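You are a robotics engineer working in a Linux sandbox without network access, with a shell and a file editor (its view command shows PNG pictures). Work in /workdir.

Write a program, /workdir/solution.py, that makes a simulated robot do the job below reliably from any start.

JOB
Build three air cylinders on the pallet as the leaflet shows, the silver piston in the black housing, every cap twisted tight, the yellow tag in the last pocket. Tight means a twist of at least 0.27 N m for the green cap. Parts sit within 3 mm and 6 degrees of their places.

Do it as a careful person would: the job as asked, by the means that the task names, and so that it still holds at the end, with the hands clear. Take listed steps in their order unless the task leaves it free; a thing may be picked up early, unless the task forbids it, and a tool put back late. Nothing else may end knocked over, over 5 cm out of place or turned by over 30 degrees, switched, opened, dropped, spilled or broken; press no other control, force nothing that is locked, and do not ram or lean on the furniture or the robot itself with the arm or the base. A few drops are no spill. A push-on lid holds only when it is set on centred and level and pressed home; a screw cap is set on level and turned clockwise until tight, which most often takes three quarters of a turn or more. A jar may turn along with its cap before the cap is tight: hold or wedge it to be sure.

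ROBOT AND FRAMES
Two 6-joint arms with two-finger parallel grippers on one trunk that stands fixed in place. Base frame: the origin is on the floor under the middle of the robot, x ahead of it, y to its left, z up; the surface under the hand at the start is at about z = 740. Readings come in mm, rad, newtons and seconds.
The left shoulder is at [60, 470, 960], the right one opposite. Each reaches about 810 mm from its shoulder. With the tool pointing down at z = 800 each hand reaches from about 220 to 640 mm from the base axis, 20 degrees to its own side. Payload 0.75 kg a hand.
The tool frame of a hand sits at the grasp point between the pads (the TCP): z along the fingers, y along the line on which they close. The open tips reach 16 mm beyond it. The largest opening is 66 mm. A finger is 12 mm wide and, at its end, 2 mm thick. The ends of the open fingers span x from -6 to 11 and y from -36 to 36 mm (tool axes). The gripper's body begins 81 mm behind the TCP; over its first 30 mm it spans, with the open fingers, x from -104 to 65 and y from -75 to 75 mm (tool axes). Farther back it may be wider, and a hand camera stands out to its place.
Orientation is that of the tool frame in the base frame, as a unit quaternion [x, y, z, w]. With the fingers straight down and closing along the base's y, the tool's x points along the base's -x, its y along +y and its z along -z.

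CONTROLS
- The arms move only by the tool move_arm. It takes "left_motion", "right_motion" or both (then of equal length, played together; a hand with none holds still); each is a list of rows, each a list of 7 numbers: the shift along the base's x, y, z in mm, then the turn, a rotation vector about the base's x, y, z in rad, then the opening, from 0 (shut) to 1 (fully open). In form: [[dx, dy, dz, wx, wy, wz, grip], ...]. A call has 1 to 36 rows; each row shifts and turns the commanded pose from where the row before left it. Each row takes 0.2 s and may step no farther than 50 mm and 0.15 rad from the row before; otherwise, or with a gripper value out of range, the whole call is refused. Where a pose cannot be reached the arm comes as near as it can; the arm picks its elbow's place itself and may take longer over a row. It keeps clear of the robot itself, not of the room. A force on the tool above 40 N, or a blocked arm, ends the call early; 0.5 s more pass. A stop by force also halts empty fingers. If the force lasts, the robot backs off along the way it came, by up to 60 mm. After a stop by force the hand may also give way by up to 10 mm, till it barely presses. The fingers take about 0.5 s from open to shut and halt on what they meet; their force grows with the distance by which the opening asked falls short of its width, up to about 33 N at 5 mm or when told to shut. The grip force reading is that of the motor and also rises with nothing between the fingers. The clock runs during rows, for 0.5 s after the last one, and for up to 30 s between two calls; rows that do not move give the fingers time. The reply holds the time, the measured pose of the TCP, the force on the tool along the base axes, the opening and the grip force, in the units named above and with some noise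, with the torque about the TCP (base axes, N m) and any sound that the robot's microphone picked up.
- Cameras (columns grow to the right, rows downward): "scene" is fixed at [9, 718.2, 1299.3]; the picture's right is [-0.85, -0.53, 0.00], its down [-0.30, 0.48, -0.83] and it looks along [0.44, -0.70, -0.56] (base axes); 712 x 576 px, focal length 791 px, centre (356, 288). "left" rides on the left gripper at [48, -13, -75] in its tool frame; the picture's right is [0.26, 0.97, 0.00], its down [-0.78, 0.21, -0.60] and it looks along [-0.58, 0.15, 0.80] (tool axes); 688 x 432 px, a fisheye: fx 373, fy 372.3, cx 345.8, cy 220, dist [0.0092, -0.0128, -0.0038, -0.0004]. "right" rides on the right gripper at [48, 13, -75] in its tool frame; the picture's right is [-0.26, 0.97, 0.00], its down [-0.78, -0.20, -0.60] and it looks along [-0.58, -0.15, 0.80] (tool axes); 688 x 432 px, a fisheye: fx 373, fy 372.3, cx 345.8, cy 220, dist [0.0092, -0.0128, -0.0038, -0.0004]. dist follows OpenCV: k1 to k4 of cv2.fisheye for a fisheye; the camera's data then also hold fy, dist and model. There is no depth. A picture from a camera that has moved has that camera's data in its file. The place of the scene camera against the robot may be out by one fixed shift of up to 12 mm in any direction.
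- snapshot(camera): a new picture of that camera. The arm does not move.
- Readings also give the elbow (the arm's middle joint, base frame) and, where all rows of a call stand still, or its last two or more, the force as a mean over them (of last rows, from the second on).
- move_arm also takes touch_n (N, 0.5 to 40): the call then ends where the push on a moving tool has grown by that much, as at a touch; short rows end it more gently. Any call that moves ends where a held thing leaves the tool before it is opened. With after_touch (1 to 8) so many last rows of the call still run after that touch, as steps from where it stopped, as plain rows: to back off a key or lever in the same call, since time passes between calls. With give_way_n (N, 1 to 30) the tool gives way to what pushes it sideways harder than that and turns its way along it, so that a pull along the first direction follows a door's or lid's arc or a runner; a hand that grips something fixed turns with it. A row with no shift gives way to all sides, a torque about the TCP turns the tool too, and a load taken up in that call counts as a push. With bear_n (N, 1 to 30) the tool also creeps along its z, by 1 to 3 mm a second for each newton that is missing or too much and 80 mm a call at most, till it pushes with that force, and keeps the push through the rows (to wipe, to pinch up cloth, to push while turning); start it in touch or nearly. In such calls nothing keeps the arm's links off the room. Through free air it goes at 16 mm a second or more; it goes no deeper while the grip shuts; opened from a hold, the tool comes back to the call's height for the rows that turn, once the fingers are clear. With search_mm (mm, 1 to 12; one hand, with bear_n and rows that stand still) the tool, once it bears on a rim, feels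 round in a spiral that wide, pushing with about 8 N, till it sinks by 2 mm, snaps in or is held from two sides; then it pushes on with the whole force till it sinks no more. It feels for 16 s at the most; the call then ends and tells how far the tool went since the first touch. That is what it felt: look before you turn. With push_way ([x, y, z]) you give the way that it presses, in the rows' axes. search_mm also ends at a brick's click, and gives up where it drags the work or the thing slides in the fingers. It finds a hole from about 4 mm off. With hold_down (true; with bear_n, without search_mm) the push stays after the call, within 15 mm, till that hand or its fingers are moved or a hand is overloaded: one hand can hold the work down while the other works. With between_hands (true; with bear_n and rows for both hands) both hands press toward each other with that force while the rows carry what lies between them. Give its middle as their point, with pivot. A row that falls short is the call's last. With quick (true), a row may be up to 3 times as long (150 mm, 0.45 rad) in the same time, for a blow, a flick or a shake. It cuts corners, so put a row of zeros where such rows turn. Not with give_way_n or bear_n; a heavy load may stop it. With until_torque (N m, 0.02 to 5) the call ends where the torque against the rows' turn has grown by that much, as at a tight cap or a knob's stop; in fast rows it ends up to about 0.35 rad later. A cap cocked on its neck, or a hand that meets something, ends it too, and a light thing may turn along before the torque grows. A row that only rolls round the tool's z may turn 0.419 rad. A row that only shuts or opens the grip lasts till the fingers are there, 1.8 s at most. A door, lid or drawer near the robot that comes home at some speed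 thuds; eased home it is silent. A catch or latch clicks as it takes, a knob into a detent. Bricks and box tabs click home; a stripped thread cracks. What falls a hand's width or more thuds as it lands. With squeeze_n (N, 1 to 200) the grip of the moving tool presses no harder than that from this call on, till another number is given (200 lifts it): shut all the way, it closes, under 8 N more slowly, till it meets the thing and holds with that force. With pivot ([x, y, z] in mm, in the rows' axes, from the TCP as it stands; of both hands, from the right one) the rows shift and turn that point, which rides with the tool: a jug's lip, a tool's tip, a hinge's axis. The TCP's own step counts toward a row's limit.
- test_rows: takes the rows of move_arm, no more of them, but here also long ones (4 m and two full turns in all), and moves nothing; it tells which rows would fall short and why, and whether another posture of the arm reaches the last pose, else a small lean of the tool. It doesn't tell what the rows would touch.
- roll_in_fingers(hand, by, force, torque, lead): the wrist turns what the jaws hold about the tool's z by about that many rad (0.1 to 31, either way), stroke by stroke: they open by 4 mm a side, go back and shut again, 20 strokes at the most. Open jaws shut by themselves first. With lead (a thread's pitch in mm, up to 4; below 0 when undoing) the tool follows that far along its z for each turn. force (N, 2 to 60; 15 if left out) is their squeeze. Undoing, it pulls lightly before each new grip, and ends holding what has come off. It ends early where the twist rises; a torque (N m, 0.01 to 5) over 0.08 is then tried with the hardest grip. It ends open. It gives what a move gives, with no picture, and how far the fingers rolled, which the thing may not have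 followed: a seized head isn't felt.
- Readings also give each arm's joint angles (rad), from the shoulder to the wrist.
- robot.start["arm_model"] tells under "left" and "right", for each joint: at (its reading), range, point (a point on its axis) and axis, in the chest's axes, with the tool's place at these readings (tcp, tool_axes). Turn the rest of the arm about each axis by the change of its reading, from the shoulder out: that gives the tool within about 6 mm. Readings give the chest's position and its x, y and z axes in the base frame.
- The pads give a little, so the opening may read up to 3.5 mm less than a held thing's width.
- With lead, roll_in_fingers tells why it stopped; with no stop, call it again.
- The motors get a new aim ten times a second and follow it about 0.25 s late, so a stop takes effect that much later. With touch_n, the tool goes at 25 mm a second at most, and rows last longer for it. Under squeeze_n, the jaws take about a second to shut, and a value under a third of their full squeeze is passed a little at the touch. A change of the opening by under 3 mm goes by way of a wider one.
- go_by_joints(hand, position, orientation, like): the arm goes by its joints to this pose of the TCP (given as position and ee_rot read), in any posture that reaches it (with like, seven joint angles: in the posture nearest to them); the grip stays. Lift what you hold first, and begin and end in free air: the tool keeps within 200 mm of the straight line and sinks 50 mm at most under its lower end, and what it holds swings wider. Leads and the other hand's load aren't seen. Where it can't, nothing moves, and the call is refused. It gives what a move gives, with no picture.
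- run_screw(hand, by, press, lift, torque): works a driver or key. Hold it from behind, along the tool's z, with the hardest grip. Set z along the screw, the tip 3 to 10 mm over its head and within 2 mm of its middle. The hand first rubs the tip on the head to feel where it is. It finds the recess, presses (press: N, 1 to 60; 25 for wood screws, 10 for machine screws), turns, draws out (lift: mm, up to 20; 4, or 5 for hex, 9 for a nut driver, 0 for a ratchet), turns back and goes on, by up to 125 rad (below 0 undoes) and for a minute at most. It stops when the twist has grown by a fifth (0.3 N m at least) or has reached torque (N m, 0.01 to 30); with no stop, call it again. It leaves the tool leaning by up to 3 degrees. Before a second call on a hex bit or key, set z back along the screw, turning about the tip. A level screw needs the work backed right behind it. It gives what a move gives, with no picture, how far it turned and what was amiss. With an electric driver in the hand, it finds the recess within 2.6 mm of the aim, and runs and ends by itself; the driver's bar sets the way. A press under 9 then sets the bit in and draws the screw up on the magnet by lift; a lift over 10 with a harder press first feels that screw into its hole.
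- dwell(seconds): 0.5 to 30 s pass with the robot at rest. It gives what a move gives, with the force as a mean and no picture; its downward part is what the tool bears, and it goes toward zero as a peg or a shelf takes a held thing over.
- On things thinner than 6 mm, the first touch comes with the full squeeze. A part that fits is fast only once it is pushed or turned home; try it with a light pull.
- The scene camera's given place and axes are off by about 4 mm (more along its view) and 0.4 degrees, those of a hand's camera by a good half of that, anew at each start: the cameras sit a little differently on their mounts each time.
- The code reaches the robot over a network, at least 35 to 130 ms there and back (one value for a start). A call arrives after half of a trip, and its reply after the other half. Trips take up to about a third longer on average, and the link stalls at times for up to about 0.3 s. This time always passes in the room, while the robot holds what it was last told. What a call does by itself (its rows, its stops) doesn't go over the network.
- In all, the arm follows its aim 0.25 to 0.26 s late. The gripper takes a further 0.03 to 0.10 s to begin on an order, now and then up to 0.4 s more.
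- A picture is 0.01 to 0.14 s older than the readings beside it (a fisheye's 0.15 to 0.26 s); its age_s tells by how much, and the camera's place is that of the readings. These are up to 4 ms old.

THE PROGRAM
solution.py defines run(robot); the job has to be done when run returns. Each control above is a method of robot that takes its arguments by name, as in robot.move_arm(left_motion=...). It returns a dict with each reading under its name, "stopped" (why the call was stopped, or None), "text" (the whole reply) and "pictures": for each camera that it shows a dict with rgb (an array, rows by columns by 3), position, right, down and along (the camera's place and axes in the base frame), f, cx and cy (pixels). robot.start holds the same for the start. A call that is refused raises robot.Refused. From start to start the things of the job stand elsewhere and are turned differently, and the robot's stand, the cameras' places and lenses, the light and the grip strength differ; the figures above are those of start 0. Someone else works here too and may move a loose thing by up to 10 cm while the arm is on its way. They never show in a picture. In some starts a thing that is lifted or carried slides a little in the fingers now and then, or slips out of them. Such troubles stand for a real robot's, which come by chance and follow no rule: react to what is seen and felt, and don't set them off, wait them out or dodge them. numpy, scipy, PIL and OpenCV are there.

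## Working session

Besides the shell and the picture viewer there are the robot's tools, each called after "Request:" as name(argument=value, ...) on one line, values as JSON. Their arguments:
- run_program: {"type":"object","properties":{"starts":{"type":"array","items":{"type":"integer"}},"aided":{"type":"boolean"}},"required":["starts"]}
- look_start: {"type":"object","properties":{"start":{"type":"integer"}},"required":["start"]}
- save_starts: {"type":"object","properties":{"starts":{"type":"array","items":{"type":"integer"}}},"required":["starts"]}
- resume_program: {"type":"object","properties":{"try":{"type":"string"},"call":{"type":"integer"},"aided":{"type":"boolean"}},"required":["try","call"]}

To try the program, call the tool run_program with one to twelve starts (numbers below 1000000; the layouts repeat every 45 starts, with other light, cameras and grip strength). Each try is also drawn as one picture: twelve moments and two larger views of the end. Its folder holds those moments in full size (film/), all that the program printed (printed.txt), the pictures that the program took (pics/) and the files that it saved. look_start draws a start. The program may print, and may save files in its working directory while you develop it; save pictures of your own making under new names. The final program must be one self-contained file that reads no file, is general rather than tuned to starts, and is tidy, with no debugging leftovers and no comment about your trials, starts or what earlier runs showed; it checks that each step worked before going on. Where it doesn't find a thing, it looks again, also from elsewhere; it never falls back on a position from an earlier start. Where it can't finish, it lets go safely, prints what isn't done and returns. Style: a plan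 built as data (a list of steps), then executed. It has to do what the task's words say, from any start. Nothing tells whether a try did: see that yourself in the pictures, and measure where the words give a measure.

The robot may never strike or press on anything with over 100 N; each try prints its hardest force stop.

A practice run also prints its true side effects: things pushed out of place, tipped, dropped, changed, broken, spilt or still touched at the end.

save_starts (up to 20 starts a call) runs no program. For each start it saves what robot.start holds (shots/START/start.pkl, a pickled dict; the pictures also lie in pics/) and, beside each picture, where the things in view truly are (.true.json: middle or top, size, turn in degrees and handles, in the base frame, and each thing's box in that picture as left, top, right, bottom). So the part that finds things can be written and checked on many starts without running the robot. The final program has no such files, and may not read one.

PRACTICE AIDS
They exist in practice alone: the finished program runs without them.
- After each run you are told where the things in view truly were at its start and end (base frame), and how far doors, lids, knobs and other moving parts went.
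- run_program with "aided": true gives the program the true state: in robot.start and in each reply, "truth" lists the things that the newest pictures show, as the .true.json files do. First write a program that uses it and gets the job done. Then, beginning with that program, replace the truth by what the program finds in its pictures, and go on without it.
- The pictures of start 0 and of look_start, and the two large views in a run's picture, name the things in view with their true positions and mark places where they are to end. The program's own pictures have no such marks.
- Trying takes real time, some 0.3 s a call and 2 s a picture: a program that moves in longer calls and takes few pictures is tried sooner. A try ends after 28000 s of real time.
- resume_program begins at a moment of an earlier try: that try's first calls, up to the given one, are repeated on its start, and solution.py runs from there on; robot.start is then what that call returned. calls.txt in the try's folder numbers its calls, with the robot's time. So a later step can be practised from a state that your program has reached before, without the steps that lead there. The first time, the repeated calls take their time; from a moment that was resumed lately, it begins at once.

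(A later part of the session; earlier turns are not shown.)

```bash
cd /workdir; cat src/g_survey.py src/h_bench.py
```

```text
# ---------------------------------------------------------------------------- making out the bench

LEAFLET_LEAN, LEAFLET_LENGTH, LEAFLET_TOP = 26.8 * DEG, 297.0, 1010.0
PALLET_HALF, HOLDER_TOP, PEG_TOP = (86.0, 64.0), 754.0, 761.0
TRUNK = Block(np.zeros(2), 850.0, half=(170.0, 400.0))


def find_leaflet(views, pallet):
    """The frame of the leaflet's board, x across it and y up it: the plane on which its print looks alike in all views."""
    prints = []
    for view in views:
        grey = np.log(view.colour.mean(2) + 0.05)
        detail = cv2.GaussianBlur(grey, (0, 0), 3) - cv2.GaussianBlur(grey, (0, 0), 9)
        prints.append(np.tanh(detail / 0.1) * cv2.erode(np.uint8(view.free), np.ones((21, 21))))
    board = np.mgrid[-240:241:8, 20:170:8, 0:1].reshape(3, -1).T

    def frame(distance, yaw):
        return pose([pallet[0, 3] + distance, pallet[1, 3], TABLE],
                    rot_z(yaw) @ rot_y(LEAFLET_LEAN - np.pi / 2) @ rot_z(-np.pi / 2))

    def likeness(guess):
        pixels = [view.project(carry(frame(*guess), board)) for view in views]
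        seen = np.array([sample(image, at) * view.shows(at) for view, image, at in zip(views, prints, pixels)])
        return np.sum(seen.sum(0) ** 2 - (seen ** 2).sum(0))

    distance, yaw = max(itertools.product(np.arange(60, 300, 8), np.arange(-20, 21, 4) * DEG), key=likeness)
    return frame(*max(itertools.product(distance + np.arange(-6, 7, 2), yaw + np.arange(-3, 4) * DEG), key=likeness))


def colour_map(views, colours, height):
    """For each cell, the share of the views in which it has one of these colours."""
    votes, count = 0, 0
    for view in views:
        covered, shown = mapped(view, np.float32(sum(colour.covers(view.colour) for colour in colours) > 0), height)
        votes, count = votes + covered * shown, count + shown
    return votes / np.maximum(count, 1)


def disc(radius):
    return cv2.getStructuringElement(cv2.MORPH_ELLIPSE, (int(2 * radius / CELL) | 1,) * 2)


def find_holders(views):
    """The teal holders."""
    teal = cv2.morphologyEx(np.uint8(colour_map(views, [TEAL, GREENISH], HOLDER_TOP) > 0.45), cv2.MORPH_CLOSE, disc(18))
    teal = cv2.morphologyEx(teal, cv2.MORPH_OPEN, disc(12))
    holders = []
    for contour in cv2.findContours(teal, cv2.RETR_EXTERNAL, cv2.CHAIN_APPROX_NONE)[0]:
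        centre, size, angle = cv2.minAreaRect(np.float32(MAP[contour[:, 0, 1], contour[:, 0, 0]]))
        if 35 < min(size) < 80 and max(size) > 90:
            holders.append(Block(np.array(centre), HOLDER_TOP, half=np.array(size) / 2, yaw=angle * DEG))
    return holders


def find_cloth(views):
    """Blocks that cover any red thing that is larger than a housing."""
    red = cv2.morphologyEx(np.uint8(colour_map(views, [REDDISH], 770) > 0.4), cv2.MORPH_CLOSE, disc(8))
    red = cv2.morphologyEx(red, cv2.MORPH_OPEN, disc(32))
    inward = CELL * cv2.distanceTransform(red, cv2.DIST_L2, 5)[::20, ::20]
    return [Block(place, TABLE + min(80, 40 + depth), 22) for place, depth in zip(MAP[::20, ::20][inward > 0], inward[inward > 0])]


def likely_places(views, kind, heights, allowed, count):
    """Places on the map where edges of all directions meet the kind's colour, the likeliest first."""
    blur = (0, 0), (0.5 * kind.radius + 2) / CELL
    total, weight = 0, 0.5
    for view in views:
        colours, shown = mapped(view, view.colour, heights + kind.height / 2)
        slope = np.dstack(np.gradient(np.log(colours[..., 2 if kind is SPRING else 1] + 0.05)))
        slope = slope / (norm(slope) + 0.04)[..., None] * cv2.erode(np.uint8(shown), np.ones((3, 3)))[..., None]
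        slope = slope[..., 0] + 1j * slope[..., 1]
        edges, straight = cv2.GaussianBlur(abs(slope) ** 2, *blur), slope ** 2
        knots = edges - np.hypot(cv2.GaussianBlur(straight.real, *blur), cv2.GaussianBlur(straight.imag, *blur))
        total = total + knots * cv2.GaussianBlur(np.float32(kind.colour.covers(colours) & shown), *blur)
        weight = weight + cv2.GaussianBlur(np.float32(shown), *blur) ** 2
    cue = allowed * total / weight
    peaks = (cue == cv2.dilate(cue, disc(kind.radius))) & (cue > max(0.02, 0.12 * cue.max()))
    return MAP[peaks][np.argsort(-cue[peaks])][:count]


# Where each hand takes the pictures of a survey: x, y to its own side, heading to its own side and lean in degrees.
SURVEY = {"left": [(250, 280, -15, -10), (380, 280, -5, -10), (500, 220, -45, -5), (400, 100, -10, -10), (250, 110, 5, -10)],
          "right": [(250, 210, -15, -10), (380, 210, -5, -10), (500, 150, -45, -5), (400, 40, -10, -10), (250, 50, 5, -10)]}
SURVEY_HEIGHT, TRAVEL_HEIGHT, LOOKOUT_HEIGHT = 940.0, 838.0, 812.0


class Bench:
    """The robot's two arms and all that is known about the things in front of it."""

    def __init__(self, robot, kinds):
        self.arms = [Arm(robot, "right"), Arm(robot, "left")]
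        self.arms[0].other, self.arms[1].other = self.arms[::-1]
        self.calibration = Calibration(self.arms)
        self.wanted = list(kinds)
        self.loose, self.holders, self.cloth = [], [], []
        self.filled = {pocket: [] for pocket in POCKETS}
        self.ledges = {pocket: (0.0, 0.0) for pocket in POCKETS}  # how clearly they were seen, and their yaw on the pallet
        self.leaflet = self.area = None
        self.parked, self.misses, self.failures = set(), [], []

    # ---- room

    @property
    def pallet(self):
        return self.calibration.pallet

    @property
    def pallet_block(self):
        return Block(self.pallet[:3, 3], PALLET_TOP, half=PALLET_HALF, yaw=yaw_of(self.pallet))

    def pocket(self, name):
        return carry(self.pallet, [*POCKETS[name], 0])

    def gaps(self, pocket):
        """The yaw of the gaps between the ledges of the housing in this pocket, up to a third of a turn."""
        return yaw_of(self.pallet) + self.ledges[pocket][1] + THIRD / 2

    def top_in(self, pocket):
        return PALLET_TOP + max([kind.seat + kind.height for kind in self.filled[pocket]], default=0)

    def blocks(self, but=()):
        """All that is in the way, but for these parts and for what stands in these pockets."""
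        blocks = [TRUNK, self.pallet_block, *self.holders, *self.cloth]
        blocks += [Block(holder.centre, PEG_TOP, 4, np.where(holder.half > 40, holder.half - 15, 0), holder.yaw)
                   for holder in self.holders]
        blocks += [Block(self.pocket(name), self.top_in(name), RADIUS) for name in POCKETS
                   if self.filled[name] and name not in but]
        for part in self.loose:
            if part not in but:
                size = part.kind.radius if part.upright else np.hypot(part.kind.radius, part.kind.height / 2)
                blocks.append(Block(part.middle, 2 * part.middle[2] - part.level + 4 * (not part.upright), size + 1))
        return np.array([block.row for block in blocks])

    def clearance(self, arm, tool, opening, blocks):
        """How near the hand comes to anything, less an allowance that grows toward its wrist."""
        local = hand_points(arm.side, round(opening))
        points, behind = carry(tool, local), TIP[2] - local[:, 2]
        room = np.maximum((points - self.leaflet[:3, 3]) @ self.leaflet[:3, 2], points[:, 2] - LEAFLET_TOP) - 4
        room = np.where(behind > 35, np.minimum(room, points[:, 2] - TABLE), room)
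        near = blocks[distances(points[::8], blocks).min(0) < 50]
        if len(near):
            low = points[:, 2] < near[:, -1].max() + 15
            room[low] = np.minimum(room[low], distances(points[low], near).min(1))
        return np.min(room - np.minimum(0.05 * behind, 5))

    def free_spots(self, part, count=9):
        """Places on the bare table, well apart, at which this part can be set down."""
        cells = MAP[::6, ::6].reshape(-1, 2)
        room = beside(cells[:, None], *self.blocks([part]).T[:-1]).min(1)
        room = np.minimum(room, -(cells - self.leaflet[:2, 3]) @ unit(self.leaflet[:2, 1]) - 15) - part.kind.radius
        room[(cells @ self.area[:, :2].T + self.area[:, 2]).max(1) > 0] = 0
        liking = np.where(room > 12, np.minimum(room, 50) - 0.04 * norm(cells - [350, 0]), -np.inf)
        spots = []
        while len(spots) < count and liking.max() > -np.inf:
            spots.append(np.r_[cells[np.argmax(liking)], TABLE])
            liking[norm(cells - spots[-1][:2]) < 55] = -np.inf
        return spots

    # ---- getting about

    def travel(self, arm, goal, rest=1, alone=True):
        """Takes the hand up, over everything and down to the goal, once the other hand is out of the way."""
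        if alone:
            self.park(arm.other)
        self.parked.discard(arm)
        for height, bow in ((0, 0), (30, 30), (70, 70)):
            up, across, down = arm.route(goal, TRAVEL_HEIGHT + height, bow)
            if self.leaflet is None or all(self.clearance(arm, arm.forward(joints), 66, np.array([TRUNK.row])) > 4 for joints in across):
                break
        path = [arm.backward(arm.read)]
        for joints in up + across + down:
            if abs(joints - path[-1]).max() > 1e-4:
                path.append(joints)
        if path[1:]:
            arm.follow(path[1:], rest)

    def park(self, arm):
        if arm not in self.parked:
            self.travel(arm, pose([270, 400 * arm.side, 1000], tool_axes(-15 * DEG * arm.side, 0)), rest=0, alone=False)
            self.parked.add(arm)

    # ---- looking

    def look(self, arm):
        view = arm.look()
        self.calibration.follow(view)
        view.screens = self.holders + [self.pallet_block]
        return view

    def see_pallet(self, view, least=30):
        """Corrects the pallet's pose and the arm's errors by what the view shows of the pallet."""
        bare = copy.copy(view)
        for name in POCKETS:
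            if self.filled[name]:
                bare.hide(self.pocket(name) + np.r_[ring(RADIUS, 0), ring(RADIUS, self.top_in(name) - PALLET_TOP)], 3)
        fit = self.calibration.learn(bare, pallet_outline([name for name in POCKETS if not self.filled[name]]), least=least)
        view.camera = bare.camera
        return fit

    def see_pocket(self, view, pocket):
        """The middle of the pocket, or that of the housing in it, at the level of the pallet's top."""
        self.calibration.loosen_pallet(0.5, 0.3 * DEG)
        dev.keep('pocket', view, pocket=pocket, pallet=self.pallet, filled={k: [x.name for x in v] for k, v in self.filled.items()})  #DBG
        seen = self.see_pallet(view)
        kind = (self.filled[pocket] + [POCKET])[0]
        score, fit = locate(view, kind, pose(self.pocket(pocket) + kind.seat * UP), 4 if seen else 12,
                            0.4 if seen else 1.5, 0.003)
        middle = fit.frame[:3, 3] - kind.seat * UP
        dev.log('  pocket', seen and (seen.matched, seen.shown), '%.2f' % score, fit.matched, fit.shown, middle - self.pocket(pocket), self.calibration.state[:3] * [1, 1, 57.3])  #DBG
        if fit.matched < 20 or fit.share < 0.3:
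            if seen and kind is POCKET:
                return self.pocket(pocket)
            raise Setback(f"the {pocket} pocket is not to be seen")
        if not seen:
            self.follow_pallet(middle - self.pocket(pocket))
        return middle

    def follow_pallet(self, shift):
        """Takes it that the pallet has been pushed along, if a pocket shows this far from its place."""
        if norm(shift[:2]) > 2:
            self.calibration.state[:2] += shift[:2]
            self.calibration.loosen_pallet(2, 1.5 * DEG)

    def sits(self, view, kind, pocket):
        """Whether the view shows the part in its place; a cap may still stand proud. Also notes the housing's ledges."""
        bare, outer = copy.copy(view), self.filled[pocket][0] if kind.drop else kind
        bare.hide(self.pocket(pocket) + np.r_[ring(RADIUS, 0), ring(RADIUS, CYLINDER_HEIGHT + PROUD)], 3)
        self.calibration.loosen_pallet(0.5, 0.3 * DEG)
        seen = self.see_pallet(bare)
        view.camera = bare.camera
        expected = pose(self.pocket(pocket) + outer.seat * UP)
        score, fit = locate(view, outer, expected, 8, 1.5, 0.06 if kind is CAP else 0.03, (0, PROUD))
        off, coloured = twist_between(expected, fit.frame), 1.0
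        if kind.drop:
            shifts = np.mgrid[-2.5:2.6:0.5, -2.5:2.6:0.5, 0:1].reshape(3, -1).T
            crown = view.project(carry(fit.frame, kind.crown + UP * (kind.seat - outer.seat)))
            coloured = kind.colour.covers(sample(view.colour, crown + view.drift(fit.frame[:3, 3], shifts))).mean(1).max()
        if outer.height == HOUSING_HEIGHT:
            yaw, clear = turn_of_marks(view, fit.frame, 16.3, HOUSING_HEIGHT, 11)
            self.ledges[pocket] = max(self.ledges[pocket], (clear, yaw - yaw_of(self.pallet)))
        dev.log(dev.n(), ' check', kind.name, seen and (seen.matched, seen.shown), '%.2f' % score, fit.matched, fit.shown, off * [1, 1, 1, 57, 57, 57], '%.2f' % coloured, dev.theta(expected[:3, 3]) if kind in (CAP, CYLINDER) else dev.near(expected[:3, 3], 35))  #DBG
        dev.keep('check', view, kind=kind.name, outer=outer.name, expected=expected, frame=fit.frame)  #DBG
        aside, higher, tilt = (4, PROUD + 2.5, 11 * DEG) if kind is CAP else (3 if seen else 6, 2.2, 3.5 * DEG)
        return (fit.share > 0.4 and norm(off[:2]) < aside and off[2] < higher and norm(off[3:5]) < tilt
                and coloured > 0.7)

    def overhead(self, arm, pocket):
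        """A pose from which the hand's camera looks steeply into the pocket."""
        target = self.pocket(pocket) + UP * (LOOKOUT_HEIGHT + 25 - PALLET_TOP)
        tools = [pose(target - axes @ [20, 0, TIP[2]], axes) for axes in
                 (tool_axes(arm.bearing(target) + swing * DEG, lean * DEG) for swing in (0, -30, 30) for lean in (10, 20, 30))]
        return min(tools, key=arm.strain)

    def vantage(self, view, swing):
        """A pose from which the hand that took this view sees the most of the pallet."""
        arm, probe, centre = view.arm, copy.copy(view), self.pallet[:3, 3]
        points = carry(self.pallet, pallet_outline(POCKETS)[:, 0])
        heading = arm.bearing(centre) + swing

        def worth(tool):
            probe.camera = tool @ arm.mount
            if tool[0, 3] < 235 or arm.strain(tool) > 8:
                return -1
            return probe.shows(probe.project(points), 25).mean() * (probe.eye - centre)[2] / norm(probe.eye - centre) ** 1.5

        return max((pose([*(centre - back * rot_z(heading)[:, 0])[:2], height], tool_axes(heading, lean * DEG))
                    for back in range(20, 280, 20) for height in (880, 910) for lean in (-10, 0, 10, 20)), key=worth)

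    def find_pallet(self, views):
        """Finds the pallet in the views, then looks at it closely with each hand. Returns these further views."""
        score, guess = spot_pallet(views, 18)
        if score < 3:
            raise Setback("the pallet is not to be seen")
        self.calibration.set_pallet(guess, 15, 5 * DEG)
        closer = []
        for arm in self.arms[::-1]:
            for swing in (25, -25, 0, 45):
                self.travel(arm, self.vantage(next(view for view in views if view.arm is arm), swing * DEG))
                view = self.look(arm)
                score, start = spot_pallet([view], 4, self.pallet)
                if score > 1.5 and self.calibration.learn(view, pallet_outline(POCKETS, label=False), start):
                    closer.append(view)
                dev.log('vantage', arm.name, score, len(closer), self.calibration.state[:3])  #DBG
                if sum(view.arm is arm for view in closer) == 2:
                    break
            else:
                raise Setback(f"the {arm.name} hand does not make out the pallet")
        for view in views + closer:
            view.arm.place(view)
        turned = self.pallet @ pose([0, 0, 0], rot_z(np.pi))
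        if print_on_label(views + closer, turned) > print_on_label(views + closer, self.pallet):
            self.calibration.state[2] += np.pi
        return closer

    def overviews(self):
        """Pictures of the whole table by both hands, from other places each time that a part has been missed."""
        views, offset = [], 22 * rot_z(2.4 * len(self.misses))[:2, 0] * bool(self.misses)
        for arm in self.arms:
            arm.want_opening(MAX_OPENING)
            for x, y, heading, lean in SURVEY[arm.name]:
                self.travel(arm, pose([x + offset[0], arm.side * y + offset[1], SURVEY_HEIGHT],
                                      tool_axes(arm.side * heading * DEG, lean * DEG)))
                views.append(arm.look())
        return views

    def settle(self, views, closer=()):
        """Learns from the views what they show of the pallet, and places them all by what is then known."""
        for view in views:
            self.calibration.follow(view)
            self.see_pallet(view, least=40)
        self.calibration.forget_passing([*views, *closer])

    def note_parts(self, views, kinds):
        """Notes anew where the parts of these kinds lie. What has been missed at a close look counts for less."""
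        for view in views:
            view.hide(carry(self.leaflet, box_corners((-320, 320), (0, LEAFLET_LENGTH), (0, 1))), 2)
            view.hide(carry(self.pallet, pallet_outline([])[:, 0] * [1.1, 1, 1]), 4)
            view.screens = self.holders + [self.pallet_block]
        self.loose = [part for part in self.loose if part.kind not in kinds]
        for kind in sorted(set(kinds), key=lambda kind: (-kind.radius, -kind.least_score, kind.name)):
            parts = self.search(views, kind, self.wanted.count(kind) + 5)
            for part in parts:
                part.score *= 0.6 ** sum(miss.kind is kind and norm(miss.middle - part.middle) < 12 for miss in self.misses if miss)
            self.loose += sorted(parts, key=lambda part: -part.score)[:self.wanted.count(kind)]
        dev.log('loose', *[f'\n  {p.kind.name} {p.middle} tilt {tilt_of(p.frame) / DEG:.0f} {p.score:.2f}' for p in self.loose if p.kind in kinds])  #DBG

    def survey(self):
        """Makes out the fingers, the pallet, the leaflet, the holders and the parts."""
        views = self.overviews()
        for arm in self.arms:
            arm.find_fingers([view for view in views if view.arm is arm])
        closer = self.find_pallet(views)
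        self.settle(views, closer)
        views += closer
        self.leaflet = find_leaflet(views, self.pallet)
        for view in views:
            view.hide(carry(self.leaflet, box_corners((-320, 320), (0, LEAFLET_LENGTH), (0, 1))), 2)
        self.holders, self.cloth = find_holders(views), find_cloth(views)
        self.note_parts(views, self.wanted)
        self.area = ConvexHull([part.middle[:2] for part in self.loose if part.score > 0.4]
                               + list(carry(self.pallet, ring(100, 0))[:, :2])).equations

    def look_again(self, kind, missed):
        """Looks over the table for the parts of this kind, after one was not where it was thought to be."""
        self.misses.append(missed)
        views = self.overviews()
        self.calibration.loosen_pallet(1, 0.5 * DEG)
        self.settle(views)
        self.note_parts(views, [kind])

    def levels_at(self, place, kind):
        """The heights on which a part near this place may rest."""
        off_holder = min([holder.aside(place) for holder in self.holders], default=99)
        off_pallet = self.pallet_block.aside(place)
        return ([TABLE] * int(off_holder > -10 and off_pallet > -12) + [PALLET_TOP] * int(off_pallet < 3)
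                + [PEG_TOP if kind is CAP else HOLDER_TOP] * int(off_holder < 4))

    def search(self, views, kind, count, within=None):
        """The parts of this kind that the views show, the surest first, where no other thing is known to be."""
        heights, allowed = np.full(MAP.shape[:2], TABLE), (MAP - self.leaflet[:2, 3]) @ self.leaflet[:2, 1] < 0
        for block in self.holders + [self.pallet_block]:
            heights[block.aside(MAP) < 0] = block.top
        taken = [Block(self.pocket(name), 0, RADIUS + 4) for name in POCKETS if self.filled[name]]
        taken += [Block(part.middle, 0, part.kind.radius + 3) for part in self.loose
                  if part.kind is not kind and part.score > 0.4]
        allowed &= TRUNK.aside(MAP) > 8
        if within is not None:
            allowed &= within.aside(MAP) < 0
        for block in taken:
            allowed &= block.aside(MAP) > 0
        found = []
        for place in likely_places(views, kind, heights, allowed, count):
            levels = self.levels_at(place, kind)
            spot = np.r_[place, levels[0] + kind.height / 2]
            near = sorted((view for view in views if view.shows(view.project(spot), 8)
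                           and norm(spot - view.eye) < 2 * (view.eye - spot)[2]), key=lambda view: norm(spot - view.eye))[:4]
            if near:
                attitudes = kind.attitudes()[::1 if len(views) == 1 else kind.phases]
                score, frame, level = max(((*best_frame(near, kind, [kind.resting(axes, place, level) for axes in attitudes],
                                                        4 if kind is SPRING else 11), level) for level in levels),
                                          key=lambda result: result[0])
                part = Part(kind, frame, level, score)
                if score > kind.least_score and all(block.aside(part.middle) > 0 for block in taken):
                    found.append(part)
        found.sort(key=lambda part: -part.score)
        return [part for k, part in enumerate(found)
                if all(norm(part.middle - other.middle) > 1.7 * kind.radius for other in found[:k])]
```

```bash
cd /workdir; cat src/i_planner.py src/j_handling.py
```

```text
# ---------------------------------------------------------------------------- choosing how to move a part

LEANS, LYING_LEANS = np.arange(-20, 41, 10) * DEG, np.arange(-40, 51, 10) * DEG
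HEADINGS = np.arange(0, 360, 15) * DEG
FINE_LEANS, FINE_HEADINGS = np.arange(-25, 56, 5) * DEG, np.arange(0, 360, 5) * DEG
GAP = 9.0  # by how much the open fingers are wider than the part
DETOUR = 6.0  # the cost of setting a part down on the way
RIM = PALLET_TOP - POCKET_DEPTH + HOUSING_HEIGHT


def pinch_point(lean):
    """The point of the tips that meets the axis of a standing part: toward their lower corner if they lean."""
    return TIP + [3.5 * np.clip(lean / (30 * DEG), -1, 1), 0, 0]


def tool_at(point, heading, lean):
    axes = tool_axes(heading, lean)
    return pose(point - axes @ pinch_point(lean), axes)


def lowest_tip(tool):
    return carry(tool, FINGER_BODY[:4])[:, 2].min()


@dataclass
class Grasp:
    """A pose of a hand round a part. Its cost is at least that of the arm's posture, and more for want of room."""
    bench: Bench
    blocks: np.ndarray
    arm: Arm
    tool: np.ndarray
    width: float
    entry: float = 0.0  # how far the tips come down beside the part
    extra: float = 0.0

    @property
    def lean(self):
        return heading_and_lean(self.tool)[1]

    def least(self):
        strain = self.arm.strain(self.tool)
        if strain > 25:
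            return np.inf
        failures = sum(self.resembles(other) for other in self.bench.failures)
        return strain + self.extra + (self.lean / (28 * DEG)) ** 2 + 4 * failures

    def resembles(self, other):
        twist = twist_between(self.tool, other.tool)
        return other.arm is self.arm and norm(twist[:3]) < 25 and norm(twist[3:]) < 25 * DEG

    def drift(self):
        """Where the hand is, as seen from this pose, when the tips pass the part's top on their way down."""
        return self.arm.hover(self.tool, self.entry)[:3, 3] - self.tool[:3, 3]

    @property
    def opening(self):
        return min(self.width + GAP + 2 * abs(self.drift @ self.tool[:3, 1]), MAX_OPENING)

    def cost(self):
        tools = [self.tool, shifted(self.tool, self.drift)] if self.entry else [self.tool]
        room = min(self.bench.clearance(self.arm, tool, self.opening, self.blocks) for tool in tools)
        return self.least + (max(7 - room, 0) / 2) ** 2 + 30 * max(0.5 - room, 0) if room > -4 else np.inf


@dataclass
class Move:
    """A part is taken, and put into its pocket or, if there is a spot, down on the table."""
    pick: Grasp = None
    put: Grasp = None
    spot: np.ndarray = None
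    extra: float = 0.0

    @property
    def least(self):
        return self.pick.least + self.put.least + self.extra if self.pick else np.inf

    @property
    def cost(self):
        return self.pick.cost + self.put.cost + self.extra if self.pick else np.inf


def cheapest(options):
    best = Move()
    for option in sorted(options, key=lambda option: option.least):
        if option.least >= best.cost:
            break
        if option.cost < best.cost:
            best = option
    return best


def possible(grasps):
    """Those of the grasps that can be made, the easiest first."""
    return sorted((grasp for grasp in grasps if grasp.least < np.inf and grasp.cost < np.inf), key=lambda grasp: grasp.cost)


class Planner:
    """Finds the easiest next move on a part's way to its pocket."""

    def __init__(self, bench, part, pocket):
        self.bench, self.part, self.pocket, self.kind = bench, part, pocket, part.kind
        self.blocks = bench.blocks(but=[part, pocket] if part.level > PALLET_TOP else [part])
        foot = bench.pocket(pocket) + UP * (self.kind.seat + self.kind.drop)
        self.in_pocket = self.standing_grasps(foot, 0, bench.blocks(but=[part, pocket]))

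    def standing_grasps(self, foot, entry, blocks, leans=LEANS, headings=HEADINGS):
        """For each arm and lean, the grasps at all headings."""
        point = foot + UP * (self.kind.height - self.kind.grip_depth)
        return [[Grasp(self.bench, blocks, arm, tool_at(point, heading, lean), self.kind.width, entry)
                 for heading in headings] for arm in self.bench.arms for lean in leans]

    def lying_grasps(self, frame, level, leans, grips):
        """The grasps on the lying part, with the tips down on what it lies on."""
        along = np.arctan2(frame[1, 2], frame[0, 2])
        for (height, width, askew), heading, lean in itertools.product(grips, (along, along + np.pi), leans):
            axes = tool_axes(heading + askew, lean)
            tool = pose(carry(frame, UP * height) - axes @ TIP, axes)
            tool = shifted(tool, axes[:, 2] * (lowest_tip(tool) - level - 0.5) / np.cos(lean))
            for arm in self.bench.arms:
                yield Grasp(self.bench, self.blocks, arm, tool, width, 2 * self.kind.radius)

    @staticmethod
    def pairings(picks, puts, turns=range(len(HEADINGS))):
        """The picks and puts by the same arm at the same lean, their headings one of these steps apart."""
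        return [Move(pick, put_row[(k + step) % len(put_row)]) for pick_row, put_row in zip(picks, puts)
                for k, pick in enumerate(pick_row) if pick.least < np.inf for step in turns]

    @staticmethod
    def from_present_posture(picks):
        """The picks, each dearer by how far the hand has to turn for it."""
        return [replace(pick, extra=min(1.0, norm(pick.tool[:3, :3] - pick.arm.read[:3, :3]).max() / (30 * DEG)))
                for pick in picks]

    def spots(self):
        """Free spots on the table, each with the grasps there and the cost of going on from it."""
        spots = self.bench.free_spots(self.part)
        tables = [self.standing_grasps(spot, self.kind.grip_depth, self.blocks) for spot in spots]
        return sorted(((spot, table, DETOUR + cheapest(self.pairings(table, self.in_pocket)).cost)
                       for spot, table in zip(spots, tables)), key=lambda row: row[2])

    def next_move(self, detours=True):
        if not self.part.upright:
            return self.move_lying() if detours else Move()
        picks = self.standing_grasps(self.part.frame[:3, 3], self.kind.grip_depth, self.blocks)
        picks = [self.from_present_posture(row) for row in picks]
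        turns = range(len(HEADINGS))
        if self.kind is CAP:
            first = round((self.bench.gaps(self.pocket) - yaw_of(self.part.frame)) / HEADINGS[1])
            turns = range(first, first + len(HEADINGS), len(HEADINGS) // 3)
        moves = [cheapest(self.pairings(picks, self.in_pocket, turns))]
        if detours and moves[0].cost > DETOUR + 3 and self.kind is not CYLINDER:
            moves += [replace(cheapest(self.pairings(picks, table)), spot=spot, extra=onward)
                      for spot, table, onward in self.spots]
            if cheapest(moves).cost > DETOUR + 10:
                picks = sum(self.standing_grasps(self.part.frame[:3, 3], self.kind.grip_depth, self.blocks,
                                                 FINE_LEANS, FINE_HEADINGS), [])
                for pick in possible(self.from_present_posture(picks))[:4]:
                    moves += [move for move, _ in self.set_downs(pick, pick.lean, 0)]
        return cheapest(moves)

    def set_downs(self, pick, lean, extra):
        """The moves that set the part down at the best spots with this lean, each with the part's frame there."""
        held = inverse(pick.tool) @ self.part.frame
        for (spot, _, onward), heading in itertools.product(self.spots[:5], HEADINGS[::2]):
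            frame = self.kind.resting(tool_axes(heading, lean) @ held[:3, :3], spot, TABLE)
            put = Grasp(self.bench, self.blocks, pick.arm, frame @ inverse(held), pick.width)
            if lowest_tip(put.tool) > TABLE - 1:
                yield Move(pick, put, spot, onward + extra), frame

    def way_out(self, load):
        """The easiest move that sets down the part, which this load holds, as it now sits in the fingers."""
        self.part.frame = load.frame
        pick = Grasp(self.bench, self.blocks, load.arm, load.arm.tool, load.width)
        return min((move for move, _ in self.set_downs(pick, pick.lean, 0)),
                   key=lambda move: move.put.cost + min(move.extra, 50))

    def move_lying(self):
        """Stands the part up or, where there is no room to take it steeply enough, lays it down elsewhere."""
        kind = self.kind
        picks = possible(self.from_present_posture(
            self.lying_grasps(self.part.frame, self.part.level, LYING_LEANS, kind.lying_grips)))
        moves = []
        for pick, lean in itertools.product(picks, LYING_LEANS):
            tilt = kind.off_upright(tool_axes(0, lean) @ pick.tool[:3, :3].T @ self.part.frame[:3, :3])
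            if tilt < kind.rights_itself and pick.width == kind.width:
                moves += [move for move, _ in self.set_downs(pick, lean, (tilt / (15 * DEG)) ** 2)]
        for pick in picks[:2]:
            if cheapest(moves).cost > pick.cost + 3 * DETOUR + 4:
                for move, frame in self.set_downs(pick, pick.lean, DETOUR + 5):
                    steep = [grasp for grasp in self.lying_grasps(frame, TABLE, LYING_LEANS[-1:], kind.lying_grips[:1])
                             if kind.off_upright(tool_axes(0, LYING_LEANS[0]) @ grasp.tool[:3, :3].T @ frame[:3, :3]) < np.pi / 2]
                    moves.append(replace(move, extra=move.extra + cheapest(steep).cost))
        return cheapest(moves)


# ---------------------------------------------------------------------------- handling a part

# Where a part is tried, from the middle of its place as that is seen.
SEARCH = [np.zeros(3)] * 2 + [1.1 * rot_z(k * 144 * DEG)[:, 0] for k in range(5)]


def backed_off(tool, distance=30.0):
    """The pose drawn back along the fingers by this distance at least, and till they are above all parts."""
    return tool @ pose([0, 0, -max(distance, (LOOKOUT_HEIGHT - lowest_tip(tool)) / -tool[2, 2])])


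def with_marks(view, frame):
    """A cap's frame, turned so that its x points at one of its marks."""
    yaw, clear = turn_of_marks(view, frame, 15, CAP_HEIGHT, 4)
    dev.log('  marks %.0f %.2f' % (yaw / DEG, clear))  #DBG
    return frame @ pose([0, 0, 0], rot_z(yaw - yaw_of(frame))) if clear > 0.3 else frame


def without(view, kind, frame):
    """The view with what this part covers marked as hidden."""
    view = copy.copy(view)
    view.hide(carry(frame, np.concatenate([ring(radius, height) for radius, height in kind.profile])), 4)
    return view


@dataclass
class Load:
    """A part in a hand, with its frame in the tool's."""
    arm: Arm
    part: Part
    held: np.ndarray
    width: float

    @property
    def frame(self):
        return self.arm.tool @ self.held

    def upright_at(self, foot, tool, yaw=None):
        """The pose, turned much like this one, at which the part stands upright with its foot there."""
        axes = turn(np.cross(tool[:3, :3] @ self.held[:3, 2], UP)) @ tool[:3, :3]
        if yaw is not None:
            axes = rot_z(wrap(yaw - yaw_of(axes @ self.held[:3, :3]), THIRD)) @ axes
        return pose(foot - axes @ self.held[:3, 3], axes)

    @property
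    def is_held(self):
        return self.width - 3.5 < self.arm.opening < self.width + 2

    def feel(self):
        if not self.is_held:
            raise Setback(f"the {self.arm.name} hand does not hold the {self.part.kind.name}")

    def see(self, view, rests_on=None):
        """Corrects where the part sits in the fingers. A small part's distance is best told by what it rests on."""
        self.feel()
        kind, frame = self.part.kind, self.frame
        if rests_on is not None:
            ray = frame[:3, 3] - view.eye
            frame = shifted(frame, ray / ray[2] * np.clip(rests_on - frame[2, 3], -2.5, 2.5))
        dev.keep('held', view, kind=kind.name, frame=frame)  #DBG
        score, fit = locate(view, kind, frame, 5, 0.2 if kind.drop else 1.0, 0.025)
        dev.log('  held', kind.name, '%.2f' % score, fit.matched, fit.shown, twist_between(self.held, inverse(self.arm.tool) @ fit.frame) * [1, 1, 1, 57, 57, 57], (inverse(self.arm.tool) @ fit.frame)[:3, 3])  #DBG
        self.held = inverse(self.arm.tool) @ (with_marks(view, fit.frame) if kind is CAP else fit.frame)


class Handler:
    """Takes parts up, sets them down and puts them into their places."""

    def __init__(self, bench):
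        self.bench = bench
        self.load = None

    def sight(self, view, part):
        """Finds the part in a close view, near where it is thought to be. Returns whether it is there."""
        kind, places = part.kind, [part.middle]
        dev.keep('sight', view, kind=kind.name, frame=part.frame, level=part.level)  #DBG
        if kind is SPRING:
            places = likely_places([view], kind, part.level, norm(MAP - part.middle[:2]) < 18, 2)
        score, frame = max((best_frame([view], kind, [kind.resting(axes, place, part.level) for axes in kind.attitudes()],
                                       4 if kind is SPRING else 13) for place in places),
                           key=lambda result: result[0], default=(0, None))
        dev.log(' sight', kind.name, '%.2f' % score, frame is not None and (kind.middle(frame), kind.middle(frame) - part.middle, round(tilt_of(frame) / DEG)), dev.near(part.middle))  #DBG
        if score > kind.least_score:
            part.frame, part.score = frame, max(part.score, score)
            return self.refine(view, part, 2.0)
        return False

    @staticmethod
    def refine(view, part, doubt):
        fit = refit(view, part.kind, part.frame, doubt, 0.2 if part.kind.drop else doubt, 0.003, (6, 4, 3, 2.5))
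        dev.log('  refine', fit.matched, fit.shown, twist_between(part.frame, fit.frame) * [1, 1, 1, 57, 57, 57], part.kind.middle(fit.frame))  #DBG
        part.frame = with_marks(view, fit.frame) if part.kind is CAP else fit.frame
        return fit.share > 0.35

    def approach(self, planner):
        """Brings a hand over the part and looks, till what it sees bears the planned move out. None if the part is gone."""
        move, part = planner.next_move(), planner.part
        for _ in range(4):
            if move.cost == np.inf:
                raise Setback(f"there is no way to take the {part.kind.name}")
            dev.log(dev.n(), 'plan', part.kind.name, '%.1f' % move.cost, move.pick.arm.name, np.array(heading_and_lean(move.pick.tool) + heading_and_lean(move.put.tool)) / DEG, move.spot)  #DBG
            arm, lookout = move.pick.arm, backed_off(move.pick.tool)
            arm.want_opening(MAX_OPENING)
            self.bench.travel(arm, lookout)
            if not self.sight(self.bench.look(arm), part):
                self.bench.failures.append(move.pick)
                return None
            move = planner.next_move()
            if move.cost < np.inf and move.pick.arm is arm and norm(twist_between(lookout, move.pick.tool)[3:]) < 18 * DEG:
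                return move
        raise Setback(f"the {part.kind.name} looks different from each side")

    def pick(self, part, grasp):
        arm, seen = grasp.arm, part.middle
        arm.want_opening(grasp.opening)
        arm.move(arm.hover(grasp.tool, grasp.entry + 8), step=15, rest=1)
        if not self.refine(self.bench.look(arm), part, 1.0):
            raise Setback(f"the {part.kind.name} is no longer under the hand")
        point = pinch_point(grasp.lean)
        target = carry(grasp.tool, point) + part.middle - seen
        arm.line_up(point, target, 0.7)
        path = arm.sink(point, target[2] - 3.5 * (not part.upright))
        arm.drive(arm.course(path), path[-1])
        arm.relax()
        dev.log(dev.n(), ' pick error', carry(arm.tool, point) - target, 'opening %.1f' % arm.opening)  #DBG
        if part.upright and abs(carry(arm.tool, point) - target)[2] > (1.3 if part.kind is CAP else 2.5):
            arm.line_up(point, target, 1.0, by=ELBOW, tries=4)
            arm.relax()
            dev.log(dev.n(), ' pick error', carry(arm.tool, point) - target)  #DBG
        arm.set_opening(0)
        held = inverse(arm.tool) @ part.frame
        held[1, 3] -= part.kind.middle(held)[1]
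        dev.log(dev.n(), ' shut %.1f' % arm.opening, held[:3, 3])  #DBG
        self.load = Load(arm, part, held, grasp.width)
        if not self.load.is_held:
            self.bench.failures.append(grasp)
            self.let_go(grasp.opening)
            raise Setback(f"the fingers did not close on the {part.kind.name}")
        self.bench.loose.remove(part)
        arm.move(shifted(arm.tool, 14 * UP), step=5, trust=0)

    def let_go(self, opening):
        """Opens the fingers and draws them back to where the camera sees the part."""
        arm, self.load = self.load.arm, None
        arm.relax()
        arm.set_opening(opening)
        tool = arm.tool
        arm.move(shifted(tool, 16 * UP), step=6)
        arm.want_opening(opening)
        arm.move(backed_off(tool, 35))
        arm.set_opening(MAX_OPENING)
        return arm

    def set_down(self, put, spot):
        load, kind = self.load, self.load.part.kind
        self.bench.travel(load.arm, backed_off(put.tool))
        load.see(self.bench.look(load.arm))
        axes = put.tool[:3, :3] @ load.held[:3, :3]
        tool = kind.resting(axes, spot, TABLE) @ inverse(load.held)
        load.arm.move(shifted(tool, 8 * UP), step=15)
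        load.arm.move(shifted(tool, -3 * UP), step=3, trust=0)
        dev.log(dev.n(), ' set down', twist_between(tool, load.arm.tool)[:3], 'tilt %.0f' % (tilt_of(load.frame) / DEG), load.arm.force)  #DBG
        stands = kind.off_upright(axes) < 45 * DEG
        load.part.frame = kind.resting(rot_z(yaw_of(axes)) if stands else axes, spot, TABLE)
        load.part.level = TABLE
        self.bench.loose.append(load.part)
        self.let_go(min(2 * kind.radius + GAP + 4, MAX_OPENING))

    def insert(self, put, pocket):
        """Lowers the load into its place and lets go; where it sticks, tries again round about. Returns the arm."""
        load, arm, kind = self.load, self.load.arm, self.load.part.kind
        yaw = self.bench.gaps(pocket) if kind is CAP else None
        mouth = self.bench.pocket(pocket) + UP * kind.mouth
        for attempt, aside in enumerate(SEARCH):
            lookout = load.upright_at(mouth, put.tool, yaw) @ pose([-10 - 8 * (kind is CAP), 0, -42])
            touching = attempt > 0 and kind.drop > 0
            if attempt == 0:
                self.bench.travel(arm, lookout)
            elif not touching:
                arm.move(shifted(arm.tool, 12 * UP), lookout, step=10, rest=1)
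            view = self.bench.look(arm)
            bare = without(view, kind, load.frame)
            mouth = self.bench.see_pocket(bare, pocket) + UP * kind.mouth
            view.camera = bare.camera
            load.see(view, mouth[2] if touching else None)
            if self.push_in(load.upright_at(mouth + aside, put.tool, yaw), mouth + aside):
                return self.let_go(put.opening)
        self.bench.failures.append(put)
        raise Setback(f"the {kind.name} does not go in")

    def push_in(self, tool, mouth):
        """Takes the load's foot to the mouth and down from there. Returns whether it has gone in; a cap need not."""
        load, arm, kind, foot = self.load, self.load.arm, self.load.part.kind, self.load.held[:3, 3]
        rim = mouth[2] - kind.mouth + RIM - PALLET_TOP
        depth = min(lowest_tip(tool) - rim + 0.5, 9) if kind.drop else POCKET_DEPTH
        if load.frame[2, 3] < mouth[2] + 3:
            arm.move(shifted(arm.tool, 8 * UP), step=4, trust=0)
        arm.move(arm.hover(tool, 8), step=10)
        lined = arm.line_up(foot, mouth + 0.8 * UP, 0.4)
        dev.log('  lined', lined, (lambda q: arm.place_of(q, foot) - mouth)(arm.sink(foot, mouth[2])[-1]))  #DBG
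        path = arm.sink(foot, mouth[2] - (2.5 if kind is CAP else 4), step=3)
        arm.drive(arm.course(path), path[-1], trust=0)
        dev.log('  sunk', load.frame[:3, 3] - mouth, arm.force)  #DBG
        if kind is CAP:
            return True
        if kind.drop:
            arm.move(shifted(arm.tool, UP * (mouth[2] - depth - load.frame[2, 3])), step=2.5, trust=0)
        elif mouth[2] - load.frame[2, 3] < depth - 0.5:
            arm.move(shifted(arm.tool, mouth - load.frame[:3, 3] - UP * (depth + 2.5)), step=2.5, trust=0)
        dev.log(dev.n(), ' pushed', kind.name, 'depth %.1f' % depth, load.frame[:3, 3] - mouth, arm.force, 'tips %.1f' % (lowest_tip(arm.tool) - rim), 'lean %.0f' % (heading_and_lean(tool)[1] / DEG))  #DBG
        load.feel()
        if mouth[2] - load.frame[2, 3] < (3.5 if kind.drop else 2.4):
            return False
        if kind.drop and lowest_tip(arm.tool) < rim - 1:
            arm.move(shifted(arm.tool, UP * (rim + 1 - lowest_tip(arm.tool))), step=2, trust=0)
        return True
```

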